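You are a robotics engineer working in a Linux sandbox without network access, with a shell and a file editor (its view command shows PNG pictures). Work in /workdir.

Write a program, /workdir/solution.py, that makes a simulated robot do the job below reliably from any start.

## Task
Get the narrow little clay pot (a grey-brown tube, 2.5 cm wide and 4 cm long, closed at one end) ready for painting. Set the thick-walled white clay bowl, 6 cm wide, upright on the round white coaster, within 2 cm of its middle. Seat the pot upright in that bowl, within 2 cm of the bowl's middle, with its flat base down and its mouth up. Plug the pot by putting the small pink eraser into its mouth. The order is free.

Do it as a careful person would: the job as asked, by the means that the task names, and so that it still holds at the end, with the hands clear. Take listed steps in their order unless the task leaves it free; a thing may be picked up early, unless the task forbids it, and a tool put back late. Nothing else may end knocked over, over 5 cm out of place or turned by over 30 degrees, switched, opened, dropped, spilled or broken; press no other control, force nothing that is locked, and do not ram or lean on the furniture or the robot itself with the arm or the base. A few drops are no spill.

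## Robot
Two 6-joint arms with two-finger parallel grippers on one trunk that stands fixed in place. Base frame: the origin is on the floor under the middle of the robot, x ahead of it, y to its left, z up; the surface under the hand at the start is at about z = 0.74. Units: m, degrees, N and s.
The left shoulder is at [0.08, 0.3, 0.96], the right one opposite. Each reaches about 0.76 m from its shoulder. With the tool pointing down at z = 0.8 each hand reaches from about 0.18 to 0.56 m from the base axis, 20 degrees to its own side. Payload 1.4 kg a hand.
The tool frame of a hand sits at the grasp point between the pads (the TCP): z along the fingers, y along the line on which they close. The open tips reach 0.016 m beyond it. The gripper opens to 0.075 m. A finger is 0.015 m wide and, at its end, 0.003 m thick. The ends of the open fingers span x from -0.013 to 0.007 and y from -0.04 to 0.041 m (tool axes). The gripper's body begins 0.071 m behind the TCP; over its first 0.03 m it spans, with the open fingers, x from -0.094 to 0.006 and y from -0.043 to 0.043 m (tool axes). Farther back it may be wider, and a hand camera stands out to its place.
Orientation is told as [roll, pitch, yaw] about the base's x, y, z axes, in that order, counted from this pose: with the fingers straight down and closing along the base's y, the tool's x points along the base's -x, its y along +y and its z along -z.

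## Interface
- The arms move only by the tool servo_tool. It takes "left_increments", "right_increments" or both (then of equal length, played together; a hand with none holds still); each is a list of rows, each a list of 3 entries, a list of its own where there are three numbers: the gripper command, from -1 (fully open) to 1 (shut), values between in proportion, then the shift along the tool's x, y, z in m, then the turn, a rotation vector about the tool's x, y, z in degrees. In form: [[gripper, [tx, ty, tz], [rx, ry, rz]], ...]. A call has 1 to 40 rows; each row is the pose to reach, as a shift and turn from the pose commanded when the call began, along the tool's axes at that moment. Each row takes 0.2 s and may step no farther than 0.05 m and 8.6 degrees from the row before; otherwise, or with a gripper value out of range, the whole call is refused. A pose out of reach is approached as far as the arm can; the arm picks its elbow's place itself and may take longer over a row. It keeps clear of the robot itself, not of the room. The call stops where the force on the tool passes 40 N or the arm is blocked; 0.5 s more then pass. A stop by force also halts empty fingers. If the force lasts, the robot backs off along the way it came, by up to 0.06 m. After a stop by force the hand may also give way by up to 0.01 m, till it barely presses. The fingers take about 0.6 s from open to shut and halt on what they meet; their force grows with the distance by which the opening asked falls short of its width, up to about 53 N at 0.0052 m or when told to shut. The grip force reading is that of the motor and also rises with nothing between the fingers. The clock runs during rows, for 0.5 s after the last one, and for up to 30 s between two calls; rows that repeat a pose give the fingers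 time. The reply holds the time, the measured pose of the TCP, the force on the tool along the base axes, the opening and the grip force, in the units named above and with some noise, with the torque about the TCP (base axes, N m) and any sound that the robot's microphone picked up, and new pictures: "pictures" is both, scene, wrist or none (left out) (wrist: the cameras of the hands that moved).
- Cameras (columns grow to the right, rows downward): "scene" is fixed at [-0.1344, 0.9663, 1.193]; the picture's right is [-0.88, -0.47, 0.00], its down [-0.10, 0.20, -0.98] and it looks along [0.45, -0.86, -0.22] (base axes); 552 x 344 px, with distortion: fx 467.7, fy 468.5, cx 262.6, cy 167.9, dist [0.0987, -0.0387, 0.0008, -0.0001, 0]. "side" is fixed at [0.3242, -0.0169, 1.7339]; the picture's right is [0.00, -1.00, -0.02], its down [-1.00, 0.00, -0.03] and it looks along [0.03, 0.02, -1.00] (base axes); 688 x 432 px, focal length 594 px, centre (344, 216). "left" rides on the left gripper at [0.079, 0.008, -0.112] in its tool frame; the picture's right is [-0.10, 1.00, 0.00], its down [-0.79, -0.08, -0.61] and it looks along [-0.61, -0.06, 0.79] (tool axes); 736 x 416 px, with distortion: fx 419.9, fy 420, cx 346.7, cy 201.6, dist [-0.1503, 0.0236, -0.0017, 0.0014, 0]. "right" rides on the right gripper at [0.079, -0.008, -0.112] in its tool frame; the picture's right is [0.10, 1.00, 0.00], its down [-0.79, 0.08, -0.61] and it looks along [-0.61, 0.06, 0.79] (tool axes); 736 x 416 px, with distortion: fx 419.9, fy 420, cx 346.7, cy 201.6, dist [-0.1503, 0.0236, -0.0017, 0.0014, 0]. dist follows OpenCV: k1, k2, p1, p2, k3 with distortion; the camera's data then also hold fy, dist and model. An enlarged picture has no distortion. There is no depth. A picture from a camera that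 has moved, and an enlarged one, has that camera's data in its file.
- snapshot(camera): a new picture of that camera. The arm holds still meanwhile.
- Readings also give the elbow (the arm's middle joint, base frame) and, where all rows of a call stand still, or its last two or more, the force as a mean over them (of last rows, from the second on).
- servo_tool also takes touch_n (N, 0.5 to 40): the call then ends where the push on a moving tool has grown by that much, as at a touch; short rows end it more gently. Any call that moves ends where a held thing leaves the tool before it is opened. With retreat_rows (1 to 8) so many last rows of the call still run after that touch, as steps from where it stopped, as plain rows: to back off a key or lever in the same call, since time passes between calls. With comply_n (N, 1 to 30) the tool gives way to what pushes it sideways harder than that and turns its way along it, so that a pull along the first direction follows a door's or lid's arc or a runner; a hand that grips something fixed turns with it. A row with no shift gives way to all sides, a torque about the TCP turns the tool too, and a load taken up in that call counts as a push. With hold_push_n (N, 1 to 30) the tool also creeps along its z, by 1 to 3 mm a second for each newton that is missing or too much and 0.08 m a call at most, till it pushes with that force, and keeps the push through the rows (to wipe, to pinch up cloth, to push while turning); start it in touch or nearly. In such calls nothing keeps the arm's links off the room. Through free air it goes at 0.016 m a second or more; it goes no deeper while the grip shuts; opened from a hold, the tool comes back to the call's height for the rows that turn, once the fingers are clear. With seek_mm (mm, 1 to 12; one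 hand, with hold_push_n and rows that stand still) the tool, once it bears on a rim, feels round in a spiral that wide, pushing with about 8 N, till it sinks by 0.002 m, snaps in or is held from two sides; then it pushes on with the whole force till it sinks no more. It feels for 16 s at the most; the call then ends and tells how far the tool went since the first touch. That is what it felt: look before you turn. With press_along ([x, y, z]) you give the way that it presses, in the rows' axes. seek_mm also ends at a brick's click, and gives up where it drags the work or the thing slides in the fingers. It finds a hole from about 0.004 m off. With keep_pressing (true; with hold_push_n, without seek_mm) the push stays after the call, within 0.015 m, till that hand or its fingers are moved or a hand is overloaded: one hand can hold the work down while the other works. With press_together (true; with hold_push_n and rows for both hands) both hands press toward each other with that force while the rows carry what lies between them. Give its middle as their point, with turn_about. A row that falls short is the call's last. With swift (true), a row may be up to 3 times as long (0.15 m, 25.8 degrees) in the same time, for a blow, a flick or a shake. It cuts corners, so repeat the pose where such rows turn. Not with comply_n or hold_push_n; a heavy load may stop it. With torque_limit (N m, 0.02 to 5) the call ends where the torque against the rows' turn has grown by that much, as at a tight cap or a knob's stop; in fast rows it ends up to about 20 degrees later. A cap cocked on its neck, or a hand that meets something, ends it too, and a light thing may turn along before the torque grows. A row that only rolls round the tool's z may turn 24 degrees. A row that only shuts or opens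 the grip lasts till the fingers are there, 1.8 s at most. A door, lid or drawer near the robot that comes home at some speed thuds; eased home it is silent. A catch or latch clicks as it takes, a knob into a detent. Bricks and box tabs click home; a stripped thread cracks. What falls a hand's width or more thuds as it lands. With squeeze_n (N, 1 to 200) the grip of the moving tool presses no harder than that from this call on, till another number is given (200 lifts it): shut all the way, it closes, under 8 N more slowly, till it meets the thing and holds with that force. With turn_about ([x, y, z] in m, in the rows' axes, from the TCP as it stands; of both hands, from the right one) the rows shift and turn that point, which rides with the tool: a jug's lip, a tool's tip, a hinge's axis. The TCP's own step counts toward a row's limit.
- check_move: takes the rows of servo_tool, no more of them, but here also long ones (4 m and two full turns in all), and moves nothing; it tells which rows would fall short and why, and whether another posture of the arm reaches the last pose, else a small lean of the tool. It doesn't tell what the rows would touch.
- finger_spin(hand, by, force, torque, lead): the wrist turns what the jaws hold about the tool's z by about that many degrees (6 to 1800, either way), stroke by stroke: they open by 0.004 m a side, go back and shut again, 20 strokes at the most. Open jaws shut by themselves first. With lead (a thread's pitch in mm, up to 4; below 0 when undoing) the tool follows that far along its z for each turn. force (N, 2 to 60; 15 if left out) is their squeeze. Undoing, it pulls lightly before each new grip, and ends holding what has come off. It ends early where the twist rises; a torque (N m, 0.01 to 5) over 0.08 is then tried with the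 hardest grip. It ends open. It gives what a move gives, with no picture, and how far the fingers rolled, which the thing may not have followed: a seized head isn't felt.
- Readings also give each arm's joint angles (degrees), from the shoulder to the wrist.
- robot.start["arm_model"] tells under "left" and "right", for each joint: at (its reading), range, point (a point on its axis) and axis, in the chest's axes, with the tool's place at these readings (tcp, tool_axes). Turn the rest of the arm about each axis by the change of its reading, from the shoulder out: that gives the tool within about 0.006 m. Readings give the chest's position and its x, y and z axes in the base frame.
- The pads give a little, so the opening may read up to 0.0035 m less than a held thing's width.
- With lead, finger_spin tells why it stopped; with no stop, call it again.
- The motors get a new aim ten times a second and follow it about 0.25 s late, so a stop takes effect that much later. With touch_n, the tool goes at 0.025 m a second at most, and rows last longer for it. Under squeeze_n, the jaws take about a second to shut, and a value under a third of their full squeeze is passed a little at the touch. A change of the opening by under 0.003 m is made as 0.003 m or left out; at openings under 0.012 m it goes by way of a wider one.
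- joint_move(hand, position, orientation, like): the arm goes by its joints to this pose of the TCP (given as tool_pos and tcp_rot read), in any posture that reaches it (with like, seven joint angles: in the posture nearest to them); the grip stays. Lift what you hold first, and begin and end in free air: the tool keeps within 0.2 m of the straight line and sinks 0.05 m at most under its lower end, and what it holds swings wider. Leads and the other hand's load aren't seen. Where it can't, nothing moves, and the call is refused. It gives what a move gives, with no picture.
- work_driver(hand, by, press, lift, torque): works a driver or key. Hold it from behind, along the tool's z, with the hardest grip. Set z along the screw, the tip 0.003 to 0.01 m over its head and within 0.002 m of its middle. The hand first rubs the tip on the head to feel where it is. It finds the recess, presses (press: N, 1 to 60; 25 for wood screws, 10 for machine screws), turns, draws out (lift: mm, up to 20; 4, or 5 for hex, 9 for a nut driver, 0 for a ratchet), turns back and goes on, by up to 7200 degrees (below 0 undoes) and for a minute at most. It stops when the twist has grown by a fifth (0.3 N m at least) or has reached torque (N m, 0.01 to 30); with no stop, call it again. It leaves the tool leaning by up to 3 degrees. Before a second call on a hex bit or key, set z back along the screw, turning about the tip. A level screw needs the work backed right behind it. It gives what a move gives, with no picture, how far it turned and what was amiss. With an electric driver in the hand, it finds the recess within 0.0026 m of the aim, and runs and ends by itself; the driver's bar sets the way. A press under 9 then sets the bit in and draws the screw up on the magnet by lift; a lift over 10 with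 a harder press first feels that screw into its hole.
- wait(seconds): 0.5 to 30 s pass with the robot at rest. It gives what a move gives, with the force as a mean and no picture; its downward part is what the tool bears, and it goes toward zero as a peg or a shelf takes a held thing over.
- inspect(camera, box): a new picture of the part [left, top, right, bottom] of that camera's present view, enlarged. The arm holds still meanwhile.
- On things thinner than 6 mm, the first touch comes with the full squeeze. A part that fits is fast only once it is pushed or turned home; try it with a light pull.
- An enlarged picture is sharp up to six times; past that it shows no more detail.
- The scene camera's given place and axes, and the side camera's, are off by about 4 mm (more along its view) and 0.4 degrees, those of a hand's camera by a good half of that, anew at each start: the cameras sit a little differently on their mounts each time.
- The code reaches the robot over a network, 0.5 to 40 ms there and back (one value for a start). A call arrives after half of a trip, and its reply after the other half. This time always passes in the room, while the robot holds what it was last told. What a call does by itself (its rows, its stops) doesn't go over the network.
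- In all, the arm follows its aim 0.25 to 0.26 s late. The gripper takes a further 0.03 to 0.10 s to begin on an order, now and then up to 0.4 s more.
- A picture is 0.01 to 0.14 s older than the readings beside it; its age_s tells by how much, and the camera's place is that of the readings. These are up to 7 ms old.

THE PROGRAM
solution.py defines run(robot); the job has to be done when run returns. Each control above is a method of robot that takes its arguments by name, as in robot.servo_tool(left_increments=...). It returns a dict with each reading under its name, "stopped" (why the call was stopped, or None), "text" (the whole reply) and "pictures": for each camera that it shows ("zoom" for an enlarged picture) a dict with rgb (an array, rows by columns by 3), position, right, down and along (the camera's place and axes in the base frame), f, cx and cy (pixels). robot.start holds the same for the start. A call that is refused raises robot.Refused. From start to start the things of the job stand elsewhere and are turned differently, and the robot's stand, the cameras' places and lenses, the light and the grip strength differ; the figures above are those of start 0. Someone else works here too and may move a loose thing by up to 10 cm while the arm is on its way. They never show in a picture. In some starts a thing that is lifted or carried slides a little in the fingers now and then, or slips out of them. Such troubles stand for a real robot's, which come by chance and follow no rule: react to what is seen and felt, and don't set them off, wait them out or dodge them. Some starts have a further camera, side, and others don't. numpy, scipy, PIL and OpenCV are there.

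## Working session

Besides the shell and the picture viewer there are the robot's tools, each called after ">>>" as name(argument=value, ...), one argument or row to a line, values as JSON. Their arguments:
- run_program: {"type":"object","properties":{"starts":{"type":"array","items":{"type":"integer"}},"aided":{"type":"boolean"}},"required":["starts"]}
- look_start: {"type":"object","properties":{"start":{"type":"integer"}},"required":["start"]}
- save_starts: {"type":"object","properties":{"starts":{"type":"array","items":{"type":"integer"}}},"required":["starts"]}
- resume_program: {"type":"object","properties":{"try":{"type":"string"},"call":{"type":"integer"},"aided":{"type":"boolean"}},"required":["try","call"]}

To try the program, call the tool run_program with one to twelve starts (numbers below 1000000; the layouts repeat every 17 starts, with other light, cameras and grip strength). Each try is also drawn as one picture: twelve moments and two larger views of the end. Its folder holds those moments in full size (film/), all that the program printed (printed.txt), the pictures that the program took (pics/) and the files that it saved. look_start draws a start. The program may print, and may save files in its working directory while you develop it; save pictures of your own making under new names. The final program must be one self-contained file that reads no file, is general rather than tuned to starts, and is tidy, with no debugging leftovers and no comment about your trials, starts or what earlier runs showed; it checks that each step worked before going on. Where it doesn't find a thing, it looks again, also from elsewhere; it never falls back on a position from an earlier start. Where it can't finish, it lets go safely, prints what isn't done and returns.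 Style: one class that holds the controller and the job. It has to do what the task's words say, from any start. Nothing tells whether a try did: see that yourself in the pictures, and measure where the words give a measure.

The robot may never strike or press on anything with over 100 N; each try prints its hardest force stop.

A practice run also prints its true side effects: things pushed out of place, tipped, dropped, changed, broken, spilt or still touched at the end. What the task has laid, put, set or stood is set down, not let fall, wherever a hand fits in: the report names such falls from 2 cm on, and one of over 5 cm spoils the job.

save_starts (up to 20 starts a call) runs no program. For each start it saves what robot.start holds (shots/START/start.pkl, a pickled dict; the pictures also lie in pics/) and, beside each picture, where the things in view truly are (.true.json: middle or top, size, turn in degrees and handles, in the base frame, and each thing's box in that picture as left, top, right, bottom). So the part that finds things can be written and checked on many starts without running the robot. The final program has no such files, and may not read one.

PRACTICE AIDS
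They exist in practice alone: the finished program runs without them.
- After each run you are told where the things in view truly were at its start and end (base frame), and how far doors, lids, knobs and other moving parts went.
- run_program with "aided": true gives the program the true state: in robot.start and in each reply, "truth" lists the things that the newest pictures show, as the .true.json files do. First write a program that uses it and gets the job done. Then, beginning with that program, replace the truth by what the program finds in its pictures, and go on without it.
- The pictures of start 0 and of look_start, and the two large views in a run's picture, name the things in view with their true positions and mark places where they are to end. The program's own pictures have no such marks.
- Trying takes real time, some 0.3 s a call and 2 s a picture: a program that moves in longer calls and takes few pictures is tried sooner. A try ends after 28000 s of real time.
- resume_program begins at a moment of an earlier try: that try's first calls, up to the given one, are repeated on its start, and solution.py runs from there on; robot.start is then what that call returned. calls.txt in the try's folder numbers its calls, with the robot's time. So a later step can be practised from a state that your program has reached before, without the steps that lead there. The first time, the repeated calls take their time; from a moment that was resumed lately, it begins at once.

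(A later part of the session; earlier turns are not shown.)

```bash
cd /workdir; cat src/b_relief.py src/c_things.py
```

```text
# ---------------------------------------------------------------- relief of the table

def cell_centres():
    x, y = (np.arange(a + CELL / 2, b, CELL) for a, b in AREA.T)
    return np.stack(np.meshgrid(x, y, indexing="ij"), -1)


def cell_index(points):
    """The cells under points; the border of the map continues outward."""
    return tuple(((np.clip(points[..., k], low, high - CELL / 2) - low) / CELL).astype(int)
                 for k, (low, high) in enumerate(AREA.T))


def look_up(relief, points):
    return relief[cell_index(points)]


def widen(relief, margin):
    """The greatest value within a margin of each cell."""
    cells = int(round(margin / CELL))
    disc = np.hypot(*np.mgrid[-cells:cells + 1, -cells:cells + 1]) < cells + 0.4
    return cv2.dilate(np.float32(relief), np.uint8(disc))


def stereo_depth(a, b):
    """A depth picture, looking about straight down from a, by comparison with b."""
    baseline = np.linalg.norm(b.p - a.p)
    x = unit(b.p - a.p)
    z = unit(x * x[2] - UP)
    height = a.p[2] - TABLE
    eye = Record(p=a.p, R=np.array([x, np.cross(z, x), z]).T, f=height / 0.0011, centre=np.zeros(2))
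    shown = cell_centres()[::4, ::4][table_cover(a, 4 * CELL, 0.0012)]
    if len(shown) < 100:
        return None
    pixels = np.clip(project(eye, np.insert(shown, 2, TABLE, axis=1))[0], -450, 450)
    least = int(eye.f * baseline / a.p[2]) - 2
    count = 16 * int(np.ceil((eye.f * baseline / max(height - 0.2, 0.1) - least) / 16))
    eye.centre = np.array([least + count, 0]) - pixels.min(0)
    size = (pixels.max(0) + eye.centre).astype(int)
    images, masks = [], []
    for view in (a, b):
        grid = plane_to_picture(view, view.p + eye.R @ np.r_[-eye.centre, eye.f], x, eye.R[:, 1])
        ahead = grid[2, 0] * np.arange(size[0]) + grid[2, 1] * np.arange(size[1])[:, None] > -grid[2, 2]
        free = warp(view.free, grid, size, smooth=False) * ahead
        image = warp(cv2.GaussianBlur(log_colours(view.rgb), (0, 0), 0.7), grid, size)
        images.append(np.uint8(np.clip((image - np.log(12)) * 82, 0, 255)) * free[..., None])
        masks.append(cv2.erode(free, np.ones((7, 7))) > 0)
    disparity = cv2.StereoSGBM_create(
        least, count, 5, P1=600, P2=4000, disp12MaxDiff=1, preFilterCap=31, uniquenessRatio=10,
        speckleWindowSize=80, speckleRange=2, mode=cv2.STEREO_SGBM_MODE_SGBM_3WAY
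    ).compute(*images) / 16
    rows, cols = np.indices(disparity.shape)
    good = (disparity >= least) & masks[0] & masks[1][rows, np.maximum(cols - disparity.astype(int), 0)]
    eye.depth = np.float32(eye.f * baseline / np.maximum(disparity, 1) * good)
    rays = np.c_[(np.c_[cols[good], rows[good]] - eye.centre) / eye.f, np.ones(good.sum())]
    eye.points = eye.p + rays * eye.depth[good][:, None] @ eye.R.T
    return eye


def measure_relief(views):
    """Heights above the table (NaN where none is seen): typical ones and the greatest sure ones."""
    eyes = []
    for k, a in enumerate(views):
        for b in views[:k]:
            step = b.p - a.p
            if a.hand == b.hand and 0.04 < np.linalg.norm(step) < 0.115 and abs(unit(step)[2]) < 0.4:
                eyes.append(stereo_depth(a, b))
    eyes = [eye for eye in eyes if eye is not None]
    centres = cell_centres()
    layers = np.full((len(eyes),) + centres.shape[:2], -1.0)
    for layer, eye in zip(layers, eyes):
        cells = np.floor((eye.points[:, :2] - AREA[0]) / CELL).astype(int)
        inside = ((cells >= 0) & (cells < layer.shape)).all(1) & (eye.points[:, 2] < TABLE + 0.175)
        np.maximum.at(layer, tuple(cells[inside].T), eye.points[inside, 2] - TABLE)
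    raised = np.nonzero(layers > 0.012)
    points = np.c_[centres[raised[1:]], layers[raised] + TABLE]
    support, seen_through = np.zeros(len(points)), np.zeros(len(points))
    for eye in eyes:
        pixels, depth = project(eye, points)
        col, row = np.clip(np.round(pixels), 0, np.array(eye.depth.shape[::-1]) - 1).astype(int).T
        beyond = eye.depth[row, col] - depth
        support += np.abs(beyond) < 0.005
        seen_through += beyond > 0.008
    doubtful = (support < 2) | (support < seen_through)
    layers[tuple(index[doubtful] for index in raised)] = -1
    layers = -np.sort(-layers, axis=0)
    count = (layers > -0.015).sum(0)
    typical = np.take_along_axis(layers, count[None] // 2 % len(layers), 0)[0]
    greatest = np.where(layers[0] > 0.05, layers[0], np.take_along_axis(layers, count[None] // 4, 0)[0])
    return np.where(count > 0, typical, np.nan), np.where(count > 0, greatest, np.nan)


def cautious(relief):
    """A relief to steer by. Stereo shows tall things only in part, so they are filled out, and
    wide unseen parts behind the table's front edge count as tall."""
    unseen = np.isnan(relief)
    wide = widen(widen(~unseen, 0.012) == 0, 0.012) > 0
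    behind_edge = np.cumsum(~unseen, axis=0) > 20
    relief = np.nan_to_num(relief)
    tall = relief > 0.075
    labels, count = ndimage.label(widen(tall, 0.008))
    filled = np.where(tall, 0, relief)
    for cluster in (tall & (labels == k + 1) for k in range(count)):
        if cluster.sum() > 20:
            hull = cv2.convexHull(np.int32(np.argwhere(cluster)[:, ::-1]))
            inside = widen(cv2.fillConvexPoly(np.zeros(relief.shape), hull, 1), 0.004) > 0
            filled[inside] = min(1.4 * np.percentile(relief[cluster], 90), TALL)
    return np.where(wide & behind_edge, TALL, np.where(unseen, widen(filled, 0.004), filled))


def plain_spots(views, relief, count):
    """Places apart from each other where the table is bare and free of marks, the best first."""
    grid = np.r_[AREA[0] + CELL / 2, TABLE], [0, CELL, 0], [CELL, 0, 0]
    pictures = [np.where(table_cover(view, CELL, 0.001)[..., None],
                         warp(log_colours(view.rgb), plane_to_picture(view, *grid), relief.shape[::-1]),
                         np.nan) for view in views]
    marks = np.nan_to_num([np.linalg.norm(cv2.Laplacian(cv2.blur(picture, (2, 2)), -1), axis=2)
                           for picture in pictures], nan=-1)
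    marks = marks.clip(0).sum(0) / np.maximum((marks >= 0).sum(0), 1)
    unseen = widen(widen(~np.isnan(relief), 0.006) == 0, 0.056) > 0
    heights = np.nan_to_num(relief)
    cost = 3 * widen(marks, 0.026) + 100 * widen(cv2.blur(heights, (5, 5)), 0.026) + 10 * widen(heights, 0.06)
    cost[unseen | (widen(heights, 0.036) > 0.008) | (widen(cautious(relief), 0.08) > 0.075)] = np.inf
    centres, spots = cell_centres(), []
    cost[(centres[..., 0] > 0.64) | (np.abs(centres[..., 1]) > 0.32)] = np.inf
    while len(spots) < count and np.isfinite(cost.min()):
        spots.append((centres.reshape(-1, 2)[cost.argmin()], cost.min()))
        cost[np.linalg.norm(centres - spots[-1][0], axis=2) < 0.04] = np.inf
    return spots


def clearance(relief):
    """A function that tells, up to 24 mm, how far points keep from the relief."""
    widths = [0.0, 0.002, 0.004, 0.006, 0.008, 0.012, 0.018, 0.024]
    relief = np.where(relief < 0.0045, -0.004, relief)
    layers = [widen(relief, width).ravel() for width in widths]

    def of(points):
        cells = np.ravel_multi_index(cell_index(points), relief.shape)
        height, gap = np.float32(points[..., 2] - TABLE), np.float32(widths[-1])
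        for layer, beside in zip(layers, [-1.0] + widths):
            gap = np.minimum(gap, np.maximum(height - layer[cells], beside))
        return gap
    return of


# ---------------------------------------------------------------- things

def height_of(name):
    return SHAPES[name].parts[-1][-1][1] / 1000


def radius_of(name):
    return max(r for part in SHAPES[name].parts for r, _ in part) / 1000


def floor_of(name):
    return SHAPES[name].hollow[0][1] / 1000


def make_pose(p, axis=UP):
    """A thing's pose: the middle of its base, and the axis from there to its top."""
    return Record(p=np.array(p, float), axis=unit(np.array(axis, float)))


def on_axis(pose, height):
    return pose.p + height * pose.axis


def middle(name, pose):
    return on_axis(pose, height_of(name) / 2)


def resting(name, place, axis=UP):
    """The pose of a thing that rests on the table with its middle over a place."""
    rise = height_of(name) / 2 if abs(axis[2]) > 0.7 else radius_of(name) - 0.0004
    return make_pose(np.r_[place[:2], TABLE + rise] - height_of(name) / 2 * np.array(axis), axis)


def lathe(profile, pose, count=48):
    """Rings of points around a pose's axis, for a profile in mm."""
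    r, h = np.array(profile, float).T[:, :, None] / 1000
    angle = np.linspace(0, 2 * np.pi, count, endpoint=False)
    local = np.stack([r * np.cos(angle), r * np.sin(angle), h + 0 * angle], -1)
    return pose.p + local @ frame(pose.axis).T


def hull_points(name, pose):
    return lathe(np.concatenate(SHAPES[name].parts), pose, 24).reshape(-1, 3)


def resample(line, lengths, spacing):
    """Evenly spaced points along a line whose pieces have the given lengths."""
    along = np.r_[0, np.cumsum(lengths)]
    even = np.arange(spacing / 2, along[-1], spacing)
    return np.stack([np.interp(even, along, column) for column in line.T], -1)


def heights_of(name, pose):
    """A relief that holds only this thing."""
    shape = SHAPES[name]
    profile = np.array([(0, 0)] + sum(shape.parts, []) + shape.hollow[::-1], float)
    profile = np.vstack([profile, (0, profile[-1, 1])])
    profile = resample(profile, np.linalg.norm(np.diff(profile, axis=0), axis=1), 1.0)
    points = lathe(profile, pose, 180).reshape(-1, 3)
    relief = np.zeros(cell_centres().shape[:2])
    np.maximum.at(relief, cell_index(points), points[:, 2] - TABLE)
    return relief


def footprint(name, pose, margin):
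    return widen(heights_of(name, pose), margin) > 0


def outline(name, pose, view):
    """Points on a thing's edges as the view sees them, with their normals there and kinds."""
    shape, pieces, hulls = SHAPES[name], [], []
    spacing = 0.06 * radius_of(name) + 0.0005

    def add(line, kind, shown):
        """A closed line whose outside lies to the right in the picture."""
        pixels, depth = project(view, np.vstack([line, line[:1]]))
        lengths = np.linalg.norm(np.diff(pixels, axis=0), axis=1) * depth.mean() / view.f
        even = resample(np.c_[np.vstack([line, line[:1]]), pixels], lengths, spacing)
        tangents = unit(np.roll(even[:, 3:], -1, 0) - np.roll(even[:, 3:], 1, 0))
        normals = tangents[:, ::-1] * [1, -1]
        normals *= np.sign(((even[:, 3:] - even[:, 3:].mean(0)) * normals).sum())
        keep = shown(even[:, :3], even[:, 3:])
        pieces.append(np.c_[even[:, :3], normals, np.full(len(even), kind)][keep])

    for part in shape.parts:
        points = lathe(part, pose).reshape(-1, 3)
        pixels = np.float32(project(view, points)[0])
        corners = cv2.convexHull(pixels, returnPoints=False)[:, 0]
        hulls.append((points[corners], pixels[corners]))
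    for line, _ in hulls:
        add(line, STEP, lambda points, pixels: np.array([
            all(cv2.pointPolygonTest(other, tuple(pixel), False) < 0
                for other_line, other in hulls if other_line is not line) for pixel in pixels], bool))
    for radius, height, (outward, upward), kind in shape.rings:
        def facing(points, pixels):
            normals = outward * unit(points - on_axis(pose, height / 1000)) + upward * pose.axis
            return (unit(normals) * unit(view.p - points)).sum(1) > 0.3
        add(lathe([(radius, height)], pose)[0], kind, facing)
    pieces = np.vstack(pieces)
    return pieces[:, :3], pieces[:, 3:5], pieces[:, 5]


def over_relief(eyes, points, relief):
    """Which lines from eyes to points pass over the relief."""
    steps = np.arange(0.004, 0.15, 0.003)[:, None]
    rays = points[..., None, :] + unit(eyes - points)[..., None, :] * steps
    ahead = steps[:, 0] < np.linalg.norm(eyes - points, axis=-1)[..., None] - 0.03
    return (look_up(relief, rays) * ahead < np.maximum(rays[..., 2] - TABLE, 0.01)).all(-1)


def in_sight(view, points, relief):
    """Which points the view shows, hidden neither by a hand nor by the relief."""
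    pixels, depth = project(view, points)
    inside = (sample(view.valid, pixels, smooth=False) > 0) & (depth > 0.03)
    return inside & over_relief(view.p, points, relief) & ~blocked(view.parts, view.p, points, 0.0007)


def find_edges(view, points, normals, kinds, reach):
    """The four clearest edges across each point: offsets (m), weights, and change with a shift."""
    pixels, depth = project(view, points)
    scale = view.f / depth.mean()
    step = max(0.7, 0.00015 * scale)
    offsets = step * np.arange(-int(reach * scale / step) - 3, int(reach * scale / step) + 4)
    tangents = normals[:, ::-1] * [1, -1]
    grid = pixels[:, None] + normals[:, None] * offsets[:, None]
    colours = np.mean([log_colours(sample(view.rgb, grid + tangents[:, None] * side * scale))
                       for side in np.linspace(-0.0008, 0.0008, 7)], 0)
    slope = ndimage.gaussian_filter1d(colours, 1.3, 1, order=1)
    tint = slope - slope.mean(2, keepdims=True)
    strength = np.sqrt(slope.mean(2) ** 2 + 3 * (tint ** 2).sum(2))
    strength[kinds == DARK_INSIDE] = slope.mean(2)[kinds == DARK_INSIDE]
    width = max(1.3, 0.0004 * scale / step)
    line = ndimage.gaussian_filter1d(colours.mean(2), width, 1, order=2) * width
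    strength[kinds == DARK_LINE] = line[kinds == DARK_LINE]
    strength = np.maximum(strength, 0)
    sharp = strength - 0.7 * ndimage.uniform_filter1d(strength, 13, 1)
    before, at, after = strength[:, :-2], strength[:, 1:-1], strength[:, 2:]
    peaks = np.maximum(sharp[:, 1:-1], 0) * ((at > before) & (at >= after))
    peaks *= sample(view.valid, grid[:, 1:-1], smooth=False)
    between = 0.5 * (before - after) / np.minimum(before + after - 2 * at, -1e-9)
    best = np.argsort(-peaks, 1)[:, :4]
    weights = np.take_along_axis(peaks, best, 1) ** 2
    places = np.take_along_axis(offsets[1:-1] + step * np.clip(between, -1, 1), best, 1)
    across = np.c_[normals, -(normals * (pixels - view.centre)).sum(1) / view.f] @ view.R.T
    return places * depth[:, None] / view.f, weights / (weights + 0.008 ** 2), across


def match_edges(offsets, weights, change, start, tolerance, search):
    """The parameters (in standard deviations of their prior) that put most points on edges."""
    def nearness(moves, width):
        gaps = offsets - ((moves - start) @ change.T)[..., None]
        return weights * np.exp(-0.5 * (gaps / width) ** 2)

    def value(moves, width):
        return 4 * worth * nearness(moves, width).max(-1).sum(-1) - 0.5 * (moves ** 2).sum(-1)

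    def refine(moves):
        weighted = change.T * worth / tolerance ** 2
        for width in tolerance * np.array([2, 2, 1.5, 1.5, 1, 1, 1, 1]):
            shares = nearness(moves, width)
            shares /= shares.sum(1, keepdims=True) + 0.15
            moves = np.linalg.solve((weighted * shares.sum(1)) @ change + np.eye(len(start)),
                                    weighted @ (shares * (offsets + (change @ start)[:, None])).sum(1))
        return moves

    worth = 0.3 * min(1.0, 60 / len(offsets))
    starts = [start]
    if search:
        trials = np.random.default_rng(0).normal(size=(800, len(start))) * 1.3
        starts += list(trials[np.argsort(-value(trials, 2 * tolerance))[:6]])
    best = max(map(refine, starts), key=lambda moves: value(moves, tolerance))
    return best, nearness(best, tolerance).max(1)


def fit_thing(name, pose, views, spread, relief, slack=0.0003):
    """The pose that fits the views, the share of its edges that are found, and their count.

    The columns of spread are the likely shifts of the thing's middle, and turns about it."""
    moves, fitted = np.zeros(spread.shape[1]), pose
    tolerance = np.hypot(slack, SHAPES[name].roughness / 1000)
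    for search in (True, False, False):
        found = []
        for view in views:
            points, normals, kinds = outline(name, fitted, view)
            seen = in_sight(view, points, relief)
            if seen.sum() > 5:
                reach = 3 * tolerance + (2.5 * np.abs(spread[:3]).max() if search else 0.0005)
                offsets, weights, across = find_edges(view, points[seen], normals[seen], kinds[seen], reach)
                levers = np.cross(points[seen] - middle(name, fitted), across)
                found.append((offsets, weights, np.c_[across, levers] @ spread))
        if not found:
            return Record(pose=pose, share=0.0, count=0)
        moves, hits = match_edges(*map(np.concatenate, zip(*found)), moves, tolerance, search)
        step = spread @ moves
        axis = turn_by(step[3:]) @ pose.axis
        fitted = make_pose(middle(name, pose) + step[:3] - axis * height_of(name) / 2, axis)
    return Record(pose=fitted, share=hits.mean(), count=len(hits))


def loose(shift, rise, tilt, yaw=0.0):
    """A spread for a fit in the base frame; angles in degrees."""
    return np.diag(np.r_[shift, shift, rise, np.radians([tilt, tilt, yaw])])


def likely_poses(name, relief, count):
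    """Resting poses of a thing that the relief looks most like, the likeliest first."""
    axes = [UP] + [turn(UP, a)[:, 0] for a in np.radians(np.arange(0, 180, 15)) if name in LONG]
    centre = cell_centres()[100, 100]
    half = int((max(radius_of(name), height_of(name) / 2) + 0.01) / CELL)
    crop = (slice(100 - half, 101 + half),) * 2
    relief = np.float32(np.pad(np.clip(np.nan_to_num(relief), 0, height_of(name) + 0.012), half))
    costs = []
    for axis in axes:
        pose = resting(name, centre, axis)
        model = cv2.morphologyEx(heights_of(name, pose), cv2.MORPH_CLOSE, np.ones((9, 9)))[crop]
        model = cv2.GaussianBlur(cv2.dilate(model, np.ones((3, 3))) + model, (0, 0), 0.8) / 2
        weight = 0.4 * footprint(name, pose, 0)[crop] + 0.6 * footprint(name, pose, 0.01)[crop]
        costs.append(cv2.matchTemplate(relief, np.float32(model), cv2.TM_SQDIFF, mask=np.float32(weight))
                     / ((model * weight) ** 2).sum())
    cost = np.min(costs, 0)
    dips = np.argwhere(cost == ndimage.minimum_filter(cost, 9))
    dips = dips[np.argsort(cost[tuple(dips.T)])[:count]]
    return [(resting(name, cell_centres()[i, j], axes[np.argmin([c[i, j] for c in costs])]), cost[i, j])
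            for i, j in dips]


def fit_fingers(view, p, R):
    """The shift of the open fingers, in the tool's axes, from where their camera expects them."""
    edges = np.array([np.linspace(*finger_points(edge, side, view.opening), 10)
                      for side in (-1, 1) for edge in FINGER_EDGES])
    moves, spread = np.zeros(3), 0.002
    for search in (True, False, False):
        points = p + (edges + spread * moves) @ R.T
        normals = unit(np.gradient(project(view, points)[0], axis=1))[..., ::-1] * [1, -1]
        offsets, weights, across = find_edges(view, points.reshape(-1, 3), normals.reshape(-1, 2),
                                              np.full(edges[..., 0].size, STEP), 0.008)
        moves, hits = match_edges(offsets, weights, spread * across @ R, moves, 0.0003, search)
    return spread * moves, hits.mean()


def best_views(views, name, pose, relief, count):
    """The views that show a thing most fully and largest."""
    size = np.array([radius_of(name), height_of(name)]) * 1000
    points = lathe([size * (1, 0.4), size * (1, 0.9)], pose, 8).reshape(-1, 3)
    worth = [in_sight(view, points, relief).mean() * view.f / np.linalg.norm(view.p - pose.p)
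             for view in views]
    return [views[i] for i in np.argsort(worth)[::-1][:count] if worth[i] > 0]


def redness(views, point):
    """How much redder than its picture a point looks, in the median of the views."""
    values = []
    for view in views:
        pixel, depth = project(view, point)
        patch = pixel + np.mgrid[-2:3, -2:3].T * 0.0012 * view.f / depth
        here, around = log_colours(sample(view.rgb, patch)), log_colours(view.rgb[::8, ::8].copy())
        values.append(np.median(here @ [1, -1, 0]) - np.median(around @ [1, -1, 0]))
    return np.median(values) if values else 0.0
```

```bash
cd /workdir; cat src/d_head.py src/e_see.py
```

```text
# ---------------------------------------------------------------- grips

def gaping(name):
    """The opening with which the fingers go round a thing."""
    return min(2 * radius_of(name) + 0.015, FULL_OPENING)


def nominal_grips(name):
    """Poses of a thing in the tool's axes, in arrays by grasp and by lean of the fingers."""
    heights, depths = np.array(GRASPS[name]).T[:, :, None, None]
    axis = np.stack([-np.sin(LEANS), 0 * LEANS, -np.cos(LEANS)], -1) + 0 * heights
    return Record(p=[PAD_MIDDLE, 0, 0] + depths * UP - heights * axis, axis=axis)


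def tool_poses(grip, pose):
    """For each spin about the thing's axis, the tool's pose that has the thing at a pose."""
    across = unit([0, 1, 0] - grip.axis * grip.axis[..., 1:2])
    back = np.stack([np.cross(across, grip.axis), across, grip.axis], -2)
    R = frame(pose.axis) @ turn(UP, SPINS) @ back[..., None, :, :]
    return pose.p - apply(R, grip.p[..., None, :]), R


def in_tool(pose, p, R):
    return make_pose((pose.p - p) @ R, pose.axis @ R)


def in_base(grip, p, R):
    return make_pose(p + R @ grip.p, R @ grip.axis)


def is_upright(pose, degrees=25):
    return degrees_between(pose.axis, UP) < degrees


def apart(a, b):
    return np.linalg.norm((a - b)[:2])


class PotJob:
    """The controller of both arms, and the job."""

    def __init__(self, robot):
        self.robot = robot
        self.reading = robot.start
        self.arms = {hand: make_arm(robot.start, hand) for hand in HANDS}
        self.views, self.errors = [], {}
        self.seat_fits = {hand: [] for hand in HANDS}
        self.seats = {hand: np.zeros(3) for hand in HANDS}  # fingers, from where the camera expects them
        self.grips = {hand: -1.0 for hand in HANDS}
        self.clutter = np.full(cell_centres().shape[:2], TALL)  # relief without the job's things
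        self.spots = []
        self.things = {}  # name: pose, for the things that stand or lie somewhere
        self.held = None

    @staticmethod
    def other(hand):
        return HANDS[hand == "left"]

    # ------------------------------------------------------------ where the hands truly are

    def joints(self, hand):
        return inverse(self.arms[hand], *read_tool(self.reading, hand))[0]

    def opening(self, hand):
        return self.reading[hand + "_grip_width"]

    def error_at(self, hand, q):
        """The shift and turn from read to true tool pose that the pictures predict at q."""
        learnt = self.errors.get(hand)
        if learnt is None:
            return np.zeros(q.shape[:-1] + (6,))
        local = (local_error(q, learnt.q) * learnt.weights).sum(-2)
        return error_modes(self.arms[hand], q) @ learnt.modes + local

    def learn_errors(self):
        for hand in HANDS:
            views = [view for view in self.views if view.hand == hand]
            errors = np.concatenate([reading_error(view)[0] for view in views])
            weights = np.linalg.solve(error_covariance(views), errors)
            self.errors[hand] = Record(q=np.array([view.q for view in views]),
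                                       weights=weights.reshape(-1, 6),
                                       modes=np.concatenate([view.modes for view in views]).T @ weights)

    def error_of(self, hand, p, R):
        return self.error_at(hand, inverse(self.arms[hand], p, R)[0])

    def as_true(self, hand, p, R):
        """The true pose of the fingers when the tool is read at this pose."""
        error = self.error_of(hand, p, R)
        R = turn_by(error[..., 3:]) @ R
        return p + error[..., :3] + R @ self.seats[hand], R

    def as_read(self, hand, p, R):
        """What the readings will say when the fingers truly have this pose."""
        read = p, R
        for _ in range(3 if p.ndim == 1 else 1):
            error = self.error_of(hand, *read)
            read = p - error[..., :3] - R @ self.seats[hand], turn_by(-error[..., 3:]) @ R
        return read

    def tool(self, hand):
        return self.as_true(hand, *read_tool(self.reading, hand))

    def held_pose(self):
        return in_base(self.held.grip, *self.tool(self.held.hand))

    def hand_corners(self, hand):
        p, R = self.tool(hand)
        return [p + part @ R.T for part in hand_parts(self.opening(hand))]

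    # ------------------------------------------------------------ pictures

    def mask(self, view):
        """Note what the two hands, and a thing that they hold, hide in a view."""
        own, other = self.hand_corners(view.hand)[:-2], self.hand_corners(self.other(view.hand))
        held = [] if self.held is None else [hull_points(self.held.name, self.held_pose())]
        view.parts = [faces(corners) for corners in own + other]
        view.free = mask_parts(view, own + held, 0.0035) & mask_parts(view, other, 0.012)

    def new_view(self, picture, hand):
        """A hand camera's picture, placed as well as is known before matching it."""
        view = make_view(picture, self.opening(hand))
        view.hand, view.q, view.tool = hand, self.joints(hand), read_tool(self.reading, hand)
        if view.opening > FULL_OPENING - 0.003:
            seat, share = fit_fingers(view, *view.tool)
            if share > 0.65:
                self.seat_fits[hand].append(seat)
                self.seats[hand] = np.median(self.seat_fits[hand], axis=0)
        view.modes = error_modes(self.arms[hand], view.q)
        view.read_p, view.read_R = view.p, view.R
        error = self.error_at(hand, view.q)
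        view.R = turn_by(error[3:]) @ view.R
        view.p = view.tool[0] + error[:3] + turn_by(error[3:]) @ (view.p - view.tool[0])
        self.mask(view)
        return view

    def locate(self, new, passes):
        """Fix the poses of new views by the table, in passes of (pitch, reach), and keep them."""
        views, first, matches = self.views + new, len(self.views), {}
        for pitch, reach in passes:
            covers = np.array([table_cover(view, 0.008, pitch) for view in views])
            for j in range(first, len(views)):
                shared = (covers[:j] & covers[j]).sum((1, 2))
                order = [i for i in np.argsort(-shared) if shared[i] > 40]
                same = [i for i in order if views[i].hand == views[j].hand]
                for i in same[:4] + [i for i in order if i not in same][:2]:
                    cells = np.argwhere(covers[i] & covers[j])
                    low, high = AREA[0] + 0.008 * (cells.min(0) - 1), AREA[0] + 0.008 * (cells.max(0) + 1)
                    match = match_table(*(flatten(views[k], pitch, low, high) for k in (i, j)),
                                        int(reach / pitch))
                    if match is not None:
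                        matches[i, j] = match
            adjust_views(views, first, matches, (27, 9, 3, 1, 1) if reach > 0.01 else (4, 1, 1))
            matches = {(i, j): match for (i, j), match in matches.items()
                       if match_misfit(views[i], views[j], match) < 1.5 * match.pitch}
        for j, view in enumerate(new, first):
            view.matched = sum(len(match.rays[0]) for pair, match in matches.items() if j in pair)
        self.views += [view for view in new if view.matched >= 30 or not first]
        self.learn_errors()

    def look(self, hand, target):
        """An enlarged picture of a place by this hand's camera, with the camera's true pose."""
        picture = self.note(self.robot.snapshot(camera=hand))["pictures"][hand]
        view = self.new_view(picture, hand)
        self.locate([view], CLOSE_PASSES)
        if view.matched < 30:
            view = self.new_view(picture, hand)
            view.matched = 0
        self.mask(view)
        pixel, depth = project(view, target)
        size = np.array(picture["rgb"].shape[1::-1])
        half = size / 2 * np.clip(0.1 * view.f / depth / size[1], 1 / 6, 1)
        centre = np.clip(pixel - view.centre + (picture["cx"], picture["cy"]), half, size - half)
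        if half[1] < 0.3 * size[1]:
            box = np.r_[centre - half, centre + half].astype(int).tolist()
            zoom = make_view(self.robot.inspect(camera=hand, box=box)["pictures"]["zoom"])
            view = Record(**{**vars(view), "rgb": zoom.rgb, "valid": zoom.valid, "f": zoom.f,
                             "centre": zoom.centre})
        return view

    # ------------------------------------------------------------ finding the things

    def relief(self, *without):
        """The heights of all that is on the table, but for the things named."""
        return np.max([self.clutter] + [heights_of(name, pose) for name, pose in self.things.items()
                                        if name not in without], axis=0)

    def survey(self, tour):
        """Look over the table with both hands; measure its relief and find the things."""
        views = []
        for k, (x, y, z, yaw, pitch) in enumerate(tour):
            goals = {hand: (np.array([x, side * y, z]), tool_axes(side * yaw, pitch))
                     for hand, side in zip(HANDS, (1, -1))}
            if k == 0:
                for hand in HANDS:
                    self.travel(hand, *goals[hand])
            self.grips = dict.fromkeys(HANDS, 1.0 if 0 < k < len(tour) - 1 else -1.0)
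            self.glide(goals, rests=4)
            for hand in HANDS:
                picture = self.note(self.robot.snapshot(camera=hand))["pictures"][hand]
                views.append(self.new_view(picture, hand))
        self.locate(views, SURVEY_PASSES)
        typical, greatest = measure_relief(views)
        self.clutter, self.spots = cautious(greatest), plain_spots(views, typical, 20)
        known, self.things = self.things, {}
        for name in ("bowl", "coaster", "pot", "eraser"):
            pose = self.find(name, known.get(name), views, typical)
            if pose is not None:
                self.things[name] = pose
                self.erase(name, pose)

    def erase(self, name, pose):
        """Take a thing out of the clutter, with its blurred border but without its neighbours."""
        top = hull_points(name, pose)[:, 2].max() - TABLE
        near = footprint(name, pose, 0.012) & (self.clutter < top + 0.008)
        neighbours = widen(np.where(near, 0, self.clutter), 0.01) * ~footprint(name, pose, 0.002)
        self.clutter = np.where(near, np.minimum(self.clutter, neighbours), self.clutter)

    def find(self, name, last, views, heights):
        """A thing's pose in the views of a survey, or None."""
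        guesses = [] if last is None else [(last, 0.1)]
        if name == "coaster" and "bowl" in self.things:
            guesses.append((resting(name, self.things["bowl"].p), 0.2))
        for pose, cost in likely_poses(name, heights, 6):
            guesses.append((pose, cost))
            if name == "pot" or not is_upright(pose):
                guesses.append((resting(name, middle(name, pose), -pose.axis), cost + 0.05 * is_upright(pose)))
        best, best_value = None, -np.inf
        for pose, cost in guesses:
            relief = np.where(footprint(name, pose, 0.008), 0, np.nan_to_num(heights))
            seeing = best_views(views, name, pose, relief, 6)
            fit = fit_thing(name, pose, seeing, loose(0.003, 0.001, 1.5, 10), relief, 0.0006)
            if name == "eraser" and redness(seeing, middle(name, fit.pose)) < 0.15:
                continue
            if fit.share > FOUND[name] and fit.share - cost > best_value:
                best, best_value = fit.pose, fit.share - cost
        return best

    def refit(self, name, views, spread):
        """Measure a thing on the table anew; False if it is not where it was."""
        if self.held is not None:
            held = faces(hull_points(self.held.name, self.held_pose()))
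            views = [Record(**{**vars(view), "parts": view.parts + [held]}) for view in views]
        fit = fit_thing(name, self.things[name], views, spread, self.relief(name))
        if fit.share < FOUND[name] or fit.count < 15:
            return False
        self.things[name] = fit.pose
        return True
```

```bash
cd /workdir; cat src/f_move.py src/g_job.py; cat dev/footer.py dev/build.sh
```

```text
    # ------------------------------------------------------------ moving

    def note(self, reply):
        if "left_tool_pos" in reply:
            self.reading = reply
        return reply

    def way(self, hand, start, end):
        """Poses as read along a straight line, turning as the joints would and within their range."""
        arm, share = self.arms[hand], np.linspace(0, 1, 25)[:, None]
        first, last = inverse(arm, *start)[0], inverse(arm, *end)[0]
        R = forward(arm, first + share * (last - first))[1]
        q, _ = inverse(arm, start[0] + share * (end[0] - start[0]), R)
        return forward(arm, np.clip(q, *arm.limits.T))[:2]

    def glide(self, goals, step=0.03, rests=1, **options):
        """Move the hands straight to true poses, at so many metres a row."""
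        ways = {hand: self.way(hand, read_tool(self.reading, hand), self.as_read(hand, *goal))
                for hand, goal in goals.items()}
        rows = np.max([np.maximum(np.linalg.norm(np.diff(p, axis=0), axis=1) / step,
                                  np.linalg.norm(np.diff(R, axis=0), axis=(1, 2)) / np.radians(7))
                       for p, R in ways.values()], axis=0)
        along = np.r_[0, np.cumsum(rows + 1e-6)]
        marks = np.linspace(0, along[-1], int(along[-1]) + 2)[1:]
        for part in np.array_split(marks, len(marks) // 24 + 1):
            part, increments = np.r_[part, [part[-1]] * rests], {}
            for hand, (p, R) in ways.items():
                here, axes = read_tool(self.reading, hand)
                shifts = (interp1d(along, p, axis=0)(part) - here) @ axes
                turns = Slerp(along, Rotation.from_matrix(axes.T @ R))(part).as_rotvec(degrees=True)
                increments[hand + "_increments"] = [[self.grips[hand], shift, turning] for shift, turning
                                                    in zip(shifts.tolist(), turns.tolist())]
            if self.note(self.robot.servo_tool(**increments, pictures="none", **options))["stopped"]:
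                return False
        return self.held is None or self.holding()

    def holding(self):
        return abs(self.opening(self.held.hand) - self.held.width) < 0.005

    def set_fingers(self, hand, opening, **options):
        self.grips[hand] = float(np.clip(1 - 2 * opening / FULL_OPENING, -1, 1))
        rows = [[self.grips[hand], [0, 0, 0], [0, 0, 0]]] * 3
        self.note(self.robot.servo_tool(**{hand + "_increments": rows}, pictures="none", **options))

    def raise_hand(self, hand, rise, step=0.01):
        p, R = self.tool(hand)
        return self.glide({hand: (p + rise * UP, R)}, step)

    def obstacles(self, hand, *without):
        """The relief, with the other hand and its forearm as a tall block."""
        other = self.other(hand)
        p, R = self.tool(other)
        joints = forward(self.arms[other], self.joints(other))[2]
        points = np.vstack([p + hand_points(self.opening(other))[0] @ R.T,
                            np.linspace(joints[2], joints[3], 20)])
        block = np.zeros(self.clutter.shape)
        np.maximum.at(block, cell_index(points), points[:, 2] - TABLE + 0.1)
        return np.maximum(self.relief(*without), widen(block, 0.016))

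    def travel(self, hand, p, R):
        """Bring a hand to a true pose: up, across and down, as low as clears all on the way."""
        clear = clearance(self.obstacles(hand))
        points, margins = hand_points(self.opening(hand))
        if self.held is not None and self.held.hand == hand:
            load = hull_points(self.held.name, self.held.grip)
            points, margins = np.vstack([points, load]), np.r_[margins, np.zeros(len(load))]
        start, axes = self.tool(hand)
        best = None
        for height in np.arange(min(start[2], p[2]), max(start[2], p[2], 0.99) + 0.01, 0.01):
            first, last = (np.r_[place[:2], max(place[2], height)] for place in (start, p))
            places, turns = self.as_true(hand, *self.way(hand, self.as_read(hand, first, axes),
                                                         self.as_read(hand, last, R)))
            gap = (clear(places[:, None] + points @ np.swapaxes(turns, 1, 2)) - margins).min()
            if best is None or gap > best[0] + 0.002:
                best = gap, first, last
            if gap > 0.0155:
                break
        _, first, last = best
        step = 0.03 if self.held is None or self.held.hand != hand else 0.02
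        legs = [(first, axes)] * int(first[2] > start[2]) + [(last, R)] + [(p, R)] * int(last[2] > p[2])
        return all(self.glide({hand: leg}, step) for leg in legs)

    def park(self, hand):
        goal = np.array([0.33, 0.34 if hand == "left" else -0.34, 0.98])
        if np.linalg.norm(self.tool(hand)[0] - goal) > 0.03:
            self.travel(hand, goal, DOWN)

    # ------------------------------------------------------------ planning

    def room(self, hand, p, R):
        """Degrees to the nearest joint limit at true poses."""
        room = inverse(self.arms[hand], p, R)[1]
        near = room > -8
        room[near] = inverse(self.arms[hand], *self.as_read(hand, p[near], R[near]))[1]
        return room

    def rate(self, hand, name, p, R, clear):
        """How well the hand can take or leave a thing at these poses: 1 with ease, under 0 not."""
        score = np.full(p.shape[:-1], -1.0)
        good = (R[..., 2, 2] < -0.3) & (np.abs(R[..., 2, 1]) < 0.3)
        score[good] = np.minimum(self.room(hand, p[good], R[good]),
                                 self.room(hand, p[good] + HOVER * UP, R[good]) + 2) / 10
        good = score > 0
        points, margins = hand_points(gaping(name))
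        tips = hand_points(2 * radius_of(name) + 0.004)[0]
        tips = tips[tips[:, 2] > 0.005]
        points, margins = np.vstack([points, tips]), np.r_[margins, np.zeros(len(tips))]
        gaps = (clear(p[good][:, None] + points @ np.swapaxes(R[good], 1, 2)) - margins).min(1)
        reach, R = score[good], R[good]
        forward_way = unit((p[good] - self.arms[hand].points[0]) * [1, 1, 0])
        awkward = np.linalg.norm(R[:, :, 1] - np.cross(UP, forward_way), axis=1)
        score[good] = (np.minimum(reach, gaps / 0.008).clip(-1, 1) + 0.04 * reach.clip(0, 2) + 4 * gaps
                       - 0.05 * awkward - 0.4 * np.abs(R[:, 2, 1]) - 0.3 * (1 + R[:, 2, 2])
                       - 0.3 * R[:, 2, 0].clip(0))
        return score

    def clearance_for(self, name):
        """Clearance from all but a thing. The fingers may come close to the top of its support."""
        support = SUPPORTS[name]
        return clearance(np.maximum(self.relief(name, support),
                                    heights_of(support, self.things[support]) - 0.006 * (name != "pot")))

    def plan(self, name, goal):
        """The first carry of the best way to bring a thing to its goal, by way of the table if need be."""
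        grips, start = nominal_grips(name), self.things[name]
        clear = self.clearance_for(name)

        def ratings(pose):
            return np.array([self.rate(hand, name, *tool_poses(grips, pose), clear).max(-1) for hand in HANDS])

        taking, ending = ratings(start), ratings(goal)
        ending[:, 1:] = -1
        value = np.minimum(taking, ending) if is_upright(start, 45) else taking - 9
        options = [(value.max(), value, goal)]
        if value.max() < 0.6:
            axes = [UP] + [turn(UP, a)[:, 0] for a in np.radians(np.arange(0, 360, 30))
                           if name in LONG and not is_upright(start)]
            others = [pose.p for other, pose in self.things.items() if other != name] + [goal.p]
            spots = [(spot, cost) for spot, cost in self.spots
                     if min(apart(spot, place[:2]) for place in others) > 0.085]
            stops = [resting(name, spot, axis) for spot, _ in spots for axis in axes]
            costs = np.repeat([0.2 + 0.1 * cost for _, cost in spots], len(axes))[:, None, None, None]
            upright = np.array([is_upright(stop) for stop in stops])[:, None, None, None]
            again = np.array([ratings(stop) for stop in stops]).reshape((-1,) + taking.shape)
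            tilted = [np.roll(again, steps, -1) - 0.12 * abs(steps) for steps in range(-2, 3)]
            leaving = np.where(upright & (name in LONG), np.max(tilted, axis=0), again)
            onward = np.where(upright, np.minimum(again, ending), -9)
            for carries in range(1, 4):
                arriving = np.minimum(leaving, onward.max((1, 2, 3), keepdims=True)) - costs / 2
                options += [(value.max() - 0.15 * carries, value, stop)
                            for value, stop in zip(np.minimum(taking, arriving), stops)]
                onward = np.minimum(again, arriving.max(0, initial=-9))
        _, value, place = max(options, key=lambda option: option[0])
        hand, *which = np.unravel_index((value + 0.02 * taking).argmax(), value.shape)
        grip = make_pose(grips.p[tuple(which)], grips.axis[tuple(which)])
        p, R = tool_poses(grip, start)
        score = self.rate(HANDS[hand], name, p, R, clear)
        if value.max() < -0.35:
            return None
        return Record(name=name, hand=HANDS[hand], grip=grip, R=R[score.argmax()], place=place,
                      final=place is goal, value=value.max())

    def outlook(self, hand, target, beside=None):
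        """A pose from which a hand's camera sees a place well, and across another line of sight."""
        shoulder = self.arms[hand].points[0]
        bearing = np.degrees(np.arctan2(*(target - shoulder)[1::-1]))
        yaw, pitch, distance = (a.ravel() for a in np.meshgrid(
            np.arange(-70, 71, 10), np.arange(-10, 46, 5), np.arange(0.19, 0.45, 0.025)))
        R = tool_axes(bearing + yaw, pitch)
        eyes = target - distance[:, None] * (R @ SIGHT)
        p = eyes - R @ CAMERA
        good = self.room(hand, p, R) > 4
        p, R, eyes, distance = p[good], R[good], eyes[good], distance[good]
        points, margins = hand_points(self.opening(hand))
        gaps = (clearance(self.obstacles(hand))(p[:, None] + points @ np.swapaxes(R, 1, 2)) - margins).min(1)
        marks = target + box_corners((-0.008, -0.008, -0.004), (0.008, 0.008, 0.004))
        parts = [faces(corners) for corners in self.hand_corners(self.other(hand))]
        seen = (over_relief(eyes[:, None], marks, self.clutter)
                & ~blocked(parts, eyes[:, None], marks, 0.0)).mean(1)
        sight = unit(target - eyes)
        score = 2 * seen - 1.5 * distance - 9 * (gaps < 0.017)
        if beside is None:
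            score -= sight[:, 2]
        else:
            across = np.abs(np.cross(unit(sight * [1, 1, 0]), unit(beside * [1, 1, 0]))[:, 2])
            score += np.minimum(across, 0.85) - 2 * np.abs(sight[:, 2] + 0.5)
        if not len(score) or score.max() < -4:
            return None
        return p[score.argmax()], R[score.argmax()]

    # ------------------------------------------------------------ carrying

    def pick(self, plan):
        """Take a thing as planned and lift it; False if it has gone or is not held."""
        name, hand, grip, R = plan.name, plan.hand, plan.grip, plan.R

        def grasp_pose():
            pose = self.things[name]
            axes = turn_onto(R @ grip.axis, pose.axis) @ R
            return pose.p - axes @ grip.p, axes

        self.park(self.other(hand))
        self.set_fingers(hand, gaping(name))
        p, R = grasp_pose()
        if not self.travel(hand, p + HOVER * UP, R):
            return False
        rise = HOVER
        for _ in range(8):
            view = self.look(hand, middle(name, self.things[name]))
            spread = loose(0.002, 0.0005 if view.matched else 0.0015, 0.7, 4)
            if not self.refit(name, [view], spread):
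                return False
            p, R = grasp_pose()
            miss = p + rise * UP - self.tool(hand)[0]
            if rise == 0 and np.abs(miss).max() < 0.0015:
                break
            if apart(miss, 0) < 0.003:
                rise = 0.018 if rise == HOVER else 0
            if not self.glide({hand: (p + rise * UP, R)}, 0.008):
                return False
        if rise > 0:
            return False
        grip = in_tool(self.things[name], *self.tool(hand))
        self.set_fingers(hand, 0, squeeze_n=SQUEEZE)
        if abs(self.opening(hand) - 2 * radius_of(name) + 0.002) > 0.006:
            return False
        centre = middle(name, grip) * [1, 0, 1]
        axis = unit(grip.axis * [1, 0, 1])
        self.held = Record(name=name, hand=hand, width=self.opening(hand), source=self.things.pop(name),
                           grip=make_pose(centre - axis * height_of(name) / 2, axis))
        return self.raise_hand(hand, 0.02)

    def measure_held(self, own, observer=None):
        """The true pose of the held thing, which may have slid in the fingers; None if unseen."""
        name, hand = self.held.name, self.held.hand
        p, R = self.tool(hand)
        sliding = block_diag(R, R) @ np.diag([0.002, 0.0007, 0.002, 0.02, 0.09, 0.02])
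        views = [own] + [observer] * (observer is not None and own.matched > 0)
        fit = fit_thing(name, self.held_pose(), views, sliding, self.relief())
        if fit.share < FOUND[name]:
            return None
        self.held.grip = in_tool(fit.pose, p, R)
        if observer is not None and not own.matched:
            seen = fit_thing(name, fit.pose, [observer], loose(0.003, 0.003, 1.5), self.relief())
            if seen.share > FOUND[name] and seen.count > 15:
                return seen.pose
        return fit.pose

    def leaving_pose(self, place, may_tilt):
        """The best pose of the tool for having the held thing at a place."""
        name, hand, grip = self.held.name, self.held.hand, self.held.grip
        tilts = np.radians([0, -5, 5, -10, 10, -14, 14] if may_tilt else [0])
        grips = Record(p=grip.p + 0 * tilts[:, None], axis=turn([0, 1, 0], tilts) @ grip.axis)
        p, R = tool_poses(grips, place)
        score = self.rate(hand, name, p, R, self.clearance_for(name)) - 1.4 * np.abs(tilts)[:, None]
        score += 0.01 * np.einsum("...ij,ij->...", R, self.tool(hand)[1])
        best = np.unravel_index(score.argmax(), score.shape)
        return p[best], R[best]

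    def put(self, place, support=None):
        """Set the held thing down at a place on the table, or at its seat on a support."""
        name, hand = self.held.name, self.held.hand
        watcher = self.other(hand)
        if self.measure_held(self.look(hand, middle(name, self.held_pose()))) is None:
            return False
        p, R = self.leaving_pose(place, support is None and name in LONG and is_upright(place))
        above = 0.022 + (ENTRY[support] if support else 0)
        if not self.travel(hand, p + above * UP, R):
            return False
        target = place.p + (above - 0.015) * UP
        outlook = self.outlook(watcher, target, R @ SIGHT)
        if outlook is not None:
            self.travel(watcher, *outlook)
        gap, near = above, 0.004 + (ENTRY[support] if support else 0)
        for _ in range(9):
            own, observer = self.look(hand, target), self.look(watcher, target)
            pose = self.measure_held(own, observer)
            if pose is None:
                return False
            if support is not None:
                views = [own] * (own.matched > 0) + [observer]
                if not self.refit(support, views, loose(0.002, 0.0007, 2 if support == "pot" else 0.3)):
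                    return False
                place = self.seat(support)
            p, R = self.tool(hand)
            turning = turn_onto(pose.axis, place.axis) if support else np.eye(3)
            low = pose.p[2] - hull_points(name, make_pose(pose.p, turning @ pose.axis))[:, 2].min()
            base = place.p if support else np.r_[place.p[:2], TABLE + low]
            aimed = apart(pose.p, base + (pose.p - base)[2] * place.axis * bool(support))
            if aimed < AIM[support] and gap == near and pose.p[2] - base[2] < near + 0.003:
                break
            if aimed < 0.004 or not support:
                gap = near
            way_in = place.axis if support else UP
            if not self.glide({hand: (base + gap * way_in + turning @ (p - pose.p), turning @ R)}, 0.006):
                return False
        else:
            return False
        way_in = place.axis if support else UP
        self.glide({hand: (p + base - pose.p - 0.0015 * way_in, R)}, 0.003, rests=2)
        self.things[name] = make_pose(base, place.axis if support or is_upright(place) else pose.axis)
        self.let_go()
        views = [self.look(eye, middle(name, self.things[name])) for eye in HANDS]
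        return self.refit(name, views, loose(0.002, 0.002, 3, 5))

    def let_go(self):
        name, hand = self.held.name, self.held.hand
        self.held = None
        self.set_fingers(hand, gaping(name))
        self.raise_hand(hand, HOVER)

    # ------------------------------------------------------------ the job

    def seat(self, support):
        """The pose in which the next thing belongs on a support."""
        pose = self.things[support]
        if support == "pot":
            return make_pose(on_axis(pose, height_of("pot") - ENTRY["pot"]), pose.axis)
        return make_pose(on_axis(pose, floor_of(support)))

    def is_seated(self, name):
        pose, seat = self.things[name], self.seat(SUPPORTS[name])
        return apart(pose.p, seat.p) < 0.012 and is_upright(pose, 12)

    def next_carry(self):
        if not is_upright(self.things["pot"], 45):
            return self.plan("pot", make_pose(self.seat("coaster").p + floor_of("bowl") * UP))
        for name, support in SUPPORTS.items():
            if not self.is_seated(name):
                return self.plan(name, self.seat(support))

    def run(self):
        surveyed = False
        for _ in range(10):
            if not surveyed:
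                self.survey(TOUR)
            if len(self.things) < 4:
                print("missing")
                break
            plan = self.next_carry()
            if plan is None:
                break
            surveyed = self.pick(plan) and self.put(plan.place, SUPPORTS[plan.name] if plan.final else None)
            if not surveyed:
                print("failed")
                if self.held is not None:
                    self.let_go()
                break
        for hand in HANDS:
            self.park(hand)


def run(robot):
    PotJob(robot).run()


# ======== development logging
import pickle as _pk, time as _tm, traceback as _tb
np.set_printoptions(precision=1, suppress=True, linewidth=200)
_D = Record(ims=[], job=None, quiet=False, truth={}, log=[], dumps=0, cmd=[])
_N = {'round clay coaster': 'coaster', 'clay pinch bowl': 'bowl', 'tall clay pot': 'pot', 'pink eraser': 'eraser'}
def _draw(view, name, pose, relief, text):
    pts, n, k = outline(name, pose, view); px = project(view, pts)[0]; seen = in_sight(view, pts, relief)
    c = project(view, middle(name, pose)); r = (radius_of(name) * 1.1 + height_of(name) * .4 + .008) * view.f / c[1]; S = 240
    s = S / 2 / r; M = np.array([[s, 0, S / 2 - s * c[0][0]], [0, s, S / 2 - s * c[0][1]]])
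    im = cv2.warpAffine(view.rgb, M, (S, S), flags=cv2.INTER_LINEAR); im = np.uint8(np.clip(im * (220 / max(np.percentile(im, 98), 1)), 0, 255))
    for p, kk, ss in zip(np.clip(px @ M[:, :2].T + M[:, 2], -999, 999), k, seen):
        cv2.circle(im, (int(p[0] * 16), int(p[1] * 16)), 12, [(0, 255, 0), (0, 255, 255), (255, 255, 0)][int(kk)] if ss else (255, 0, 0), -1, cv2.LINE_AA, 4)
    cv2.putText(im, text, (2, 13), 0, .45, (0, 0, 0), 3); cv2.putText(im, text, (2, 13), 0, .45, (255, 255, 255), 1)
    return im
_fit = fit_thing
def fit_thing(name, pose, views, spread, relief, *a, **k):
    f = _fit(name, pose, views, spread, relief, *a, **k)
    if not _D.quiet:
        n = len(_D.ims)
        print('    fit#%d %s share %.2f n %d moved' % (n, name, f.share, f.count), (middle(name, f.pose) - middle(name, pose)) * 1e3,
              'turned %.1f tilt %.1f base' % (degrees_between(f.pose.axis, pose.axis), degrees_between(f.pose.axis, UP)), (f.pose.p - [0, 0, TABLE]) * 1e3)
        for v in views[:2]: _D.ims.append(_draw(v, name, f.pose, relief, '%d %s %.2f' % (n, v.hand[0], f.share)))
        if len(views) < 3:
            slim = [Record(**{**{q: w for q, w in vars(v).items() if q not in ('free', 'modes')}, 'rgb': cv2.imencode('.jpg', v.rgb, [cv2.IMWRITE_JPEG_QUALITY, 97])[1], 'valid': cv2.imencode('.png', v.valid)[1]}) for v in views]
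            _D.log.append((n, name, pose, slim, spread, cv2.imencode('.png', np.uint8(np.clip(relief * 1000, 0, 255)))[1], f, dict(_D.truth)))
    return f
def _wrap(name, before=None, after=None):
    old = getattr(PotJob, name)
    def new(self, *a, **k):
        s = before(self, *a, **k) if before else None
        r = old(self, *a, **k)
        if after: after(self, r, s, *a, **k)
        return r
    setattr(PotJob, name, new)
def _sb(J, *a): _D.quiet = True
def _sa(J, r, s, *a):
    _D.quiet = False
    print('SURVEY', {k: (middle(k, v) * 1e3, v.axis) if not is_upright(v) else middle(k, v) * 1e3 for k, v in J.things.items()}, 'seats', {h: v * 1e3 for h, v in J.seats.items()})
    im = cv2.applyColorMap(np.clip(J.relief() / .05 * 200 + 30, 0, 255).astype(np.uint8), cv2.COLORMAP_TURBO)[::-1, ::-1]
    cv2.imwrite('relief%d.png' % _D.dumps, im)
    _pk.dump({**{k: v for k, v in vars(J).items() if k not in ('robot', 'views', 'reading')}, 'reading': {k: v for k, v in J.reading.items() if k != 'pictures'}}, open('state%d.pkl' % _D.dumps, 'wb')); _D.dumps += 1
_wrap('survey', _sb, _sa)
def _ga(J, r, s, goals, *a, **k):
    if _D.quiet and r: return
    for h, (p, R) in goals.items():
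        q, Q = J.tool(h); print('  glide', h[0], 'to', (p - [0, 0, TABLE]) * 1e3, 'by', (p - s[h]) * 1e3, 'miss', (q - p) * 1e3, '%.1f' % np.degrees(np.linalg.norm(rotation_vector(Q @ R.T))), 'F', np.array(J.reading[h + '_wrist_force']), 'w %.1f' % (J.opening(h) * 1e3), J.reading.get('stopped') or '', '' if r else 'FALSE')
_wrap('glide', lambda J, goals, *a, **k: {h: J.tool(h)[0] for h in goals}, _ga)
def _la(J, v, s, hand, *a):
    p, R = J.tool(hand); print('   look', hand[0], 'matched', v.matched, 'fix', (p - s[0]) * 1e3, '%.1f' % np.degrees(np.linalg.norm(rotation_vector(R @ s[1].T))), 'f %d' % v.f, {k: (t['centre'], t['tilt']) for k, t in _D.truth.items() if _D.last.get(k) != (t['centre'], t['tilt'])} or '')
    _D.last.update({k: (t['centre'], t['tilt']) for k, t in _D.truth.items()})
_D.last = {}
_wrap('look', lambda J, hand, *a: J.tool(hand), _la)
def _pa(J, r, s, *a):
    if r is None: return print('PLAN none')
    print('PLAN', r.name, r.hand, 'lean %.0f' % np.degrees(np.arctan2(-r.grip.axis[0], -r.grip.axis[2])), 'z', np.round(r.R[:, 2], 2).tolist(), '->', middle(r.name, r.place) * 1e3, r.place.axis, r.final, 'v %.2f' % r.value, 't %.0f' % J.reading['clock'])
_wrap('plan', None, _pa)
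_wrap('set_fingers', None, lambda J, r, s, h, o, **k: print('  fingers', h[0], '%.1f -> %.1f' % (o * 1e3, J.opening(h) * 1e3), 'force', J.reading[h + '_gripper_force'], J.reading.get('stopped') or ''))
_wrap('pick', None, lambda J, r, s, *a: print(' PICK', r))
_wrap('put', None, lambda J, r, s, *a: print(' PUT', r))
class _Robot:
    def __init__(s, r): s.r = r; s.start = r.start; s.Refused = r.Refused
    def __getattr__(s, n):
        def call(**k):
            r = getattr(s.r, n)(**k)
            for t in r.get('truth') or []:
                if t['name'] in _N: _D.truth[_N[t['name']]] = t
            _D.cmd.append((n, k, {q: w for q, w in r.items() if q not in ('pictures', 'truth')}))
            for line in r['text'].split('\n'):
                if 'sound' in line.lower() or 'heard' in line.lower(): print('  SOUND', line[:200])
            return r
        return call
_run = run
def run(robot):
    t0 = _tm.time()
    try: _run(_Robot(robot))
    except Exception: print(_tb.format_exc())
    print('time %.0f cpu %.0f' % (_tm.time() - t0, _tm.process_time()))
    for k in range(0, len(_D.ims), 48):
        ims = _D.ims[k:k + 48]; ims += [ims[0] * 0] * (-len(ims) % 8)
        cv2.imwrite('fits%d.jpg' % (k // 48), np.vstack([np.hstack(ims[i:i + 8]) for i in range(0, len(ims), 8)])[..., ::-1])
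    _pk.dump(_D.log, open('fits.pkl', 'wb')); _pk.dump(_D.cmd, open('cmd.pkl', 'wb'))
cd /workdir; cat src/[a-z]_*.py > solution.py; [ "$1" = final ] || cat dev/footer.py >> solution.py; python -m py_compile solution.py && wc -l solution.py
```

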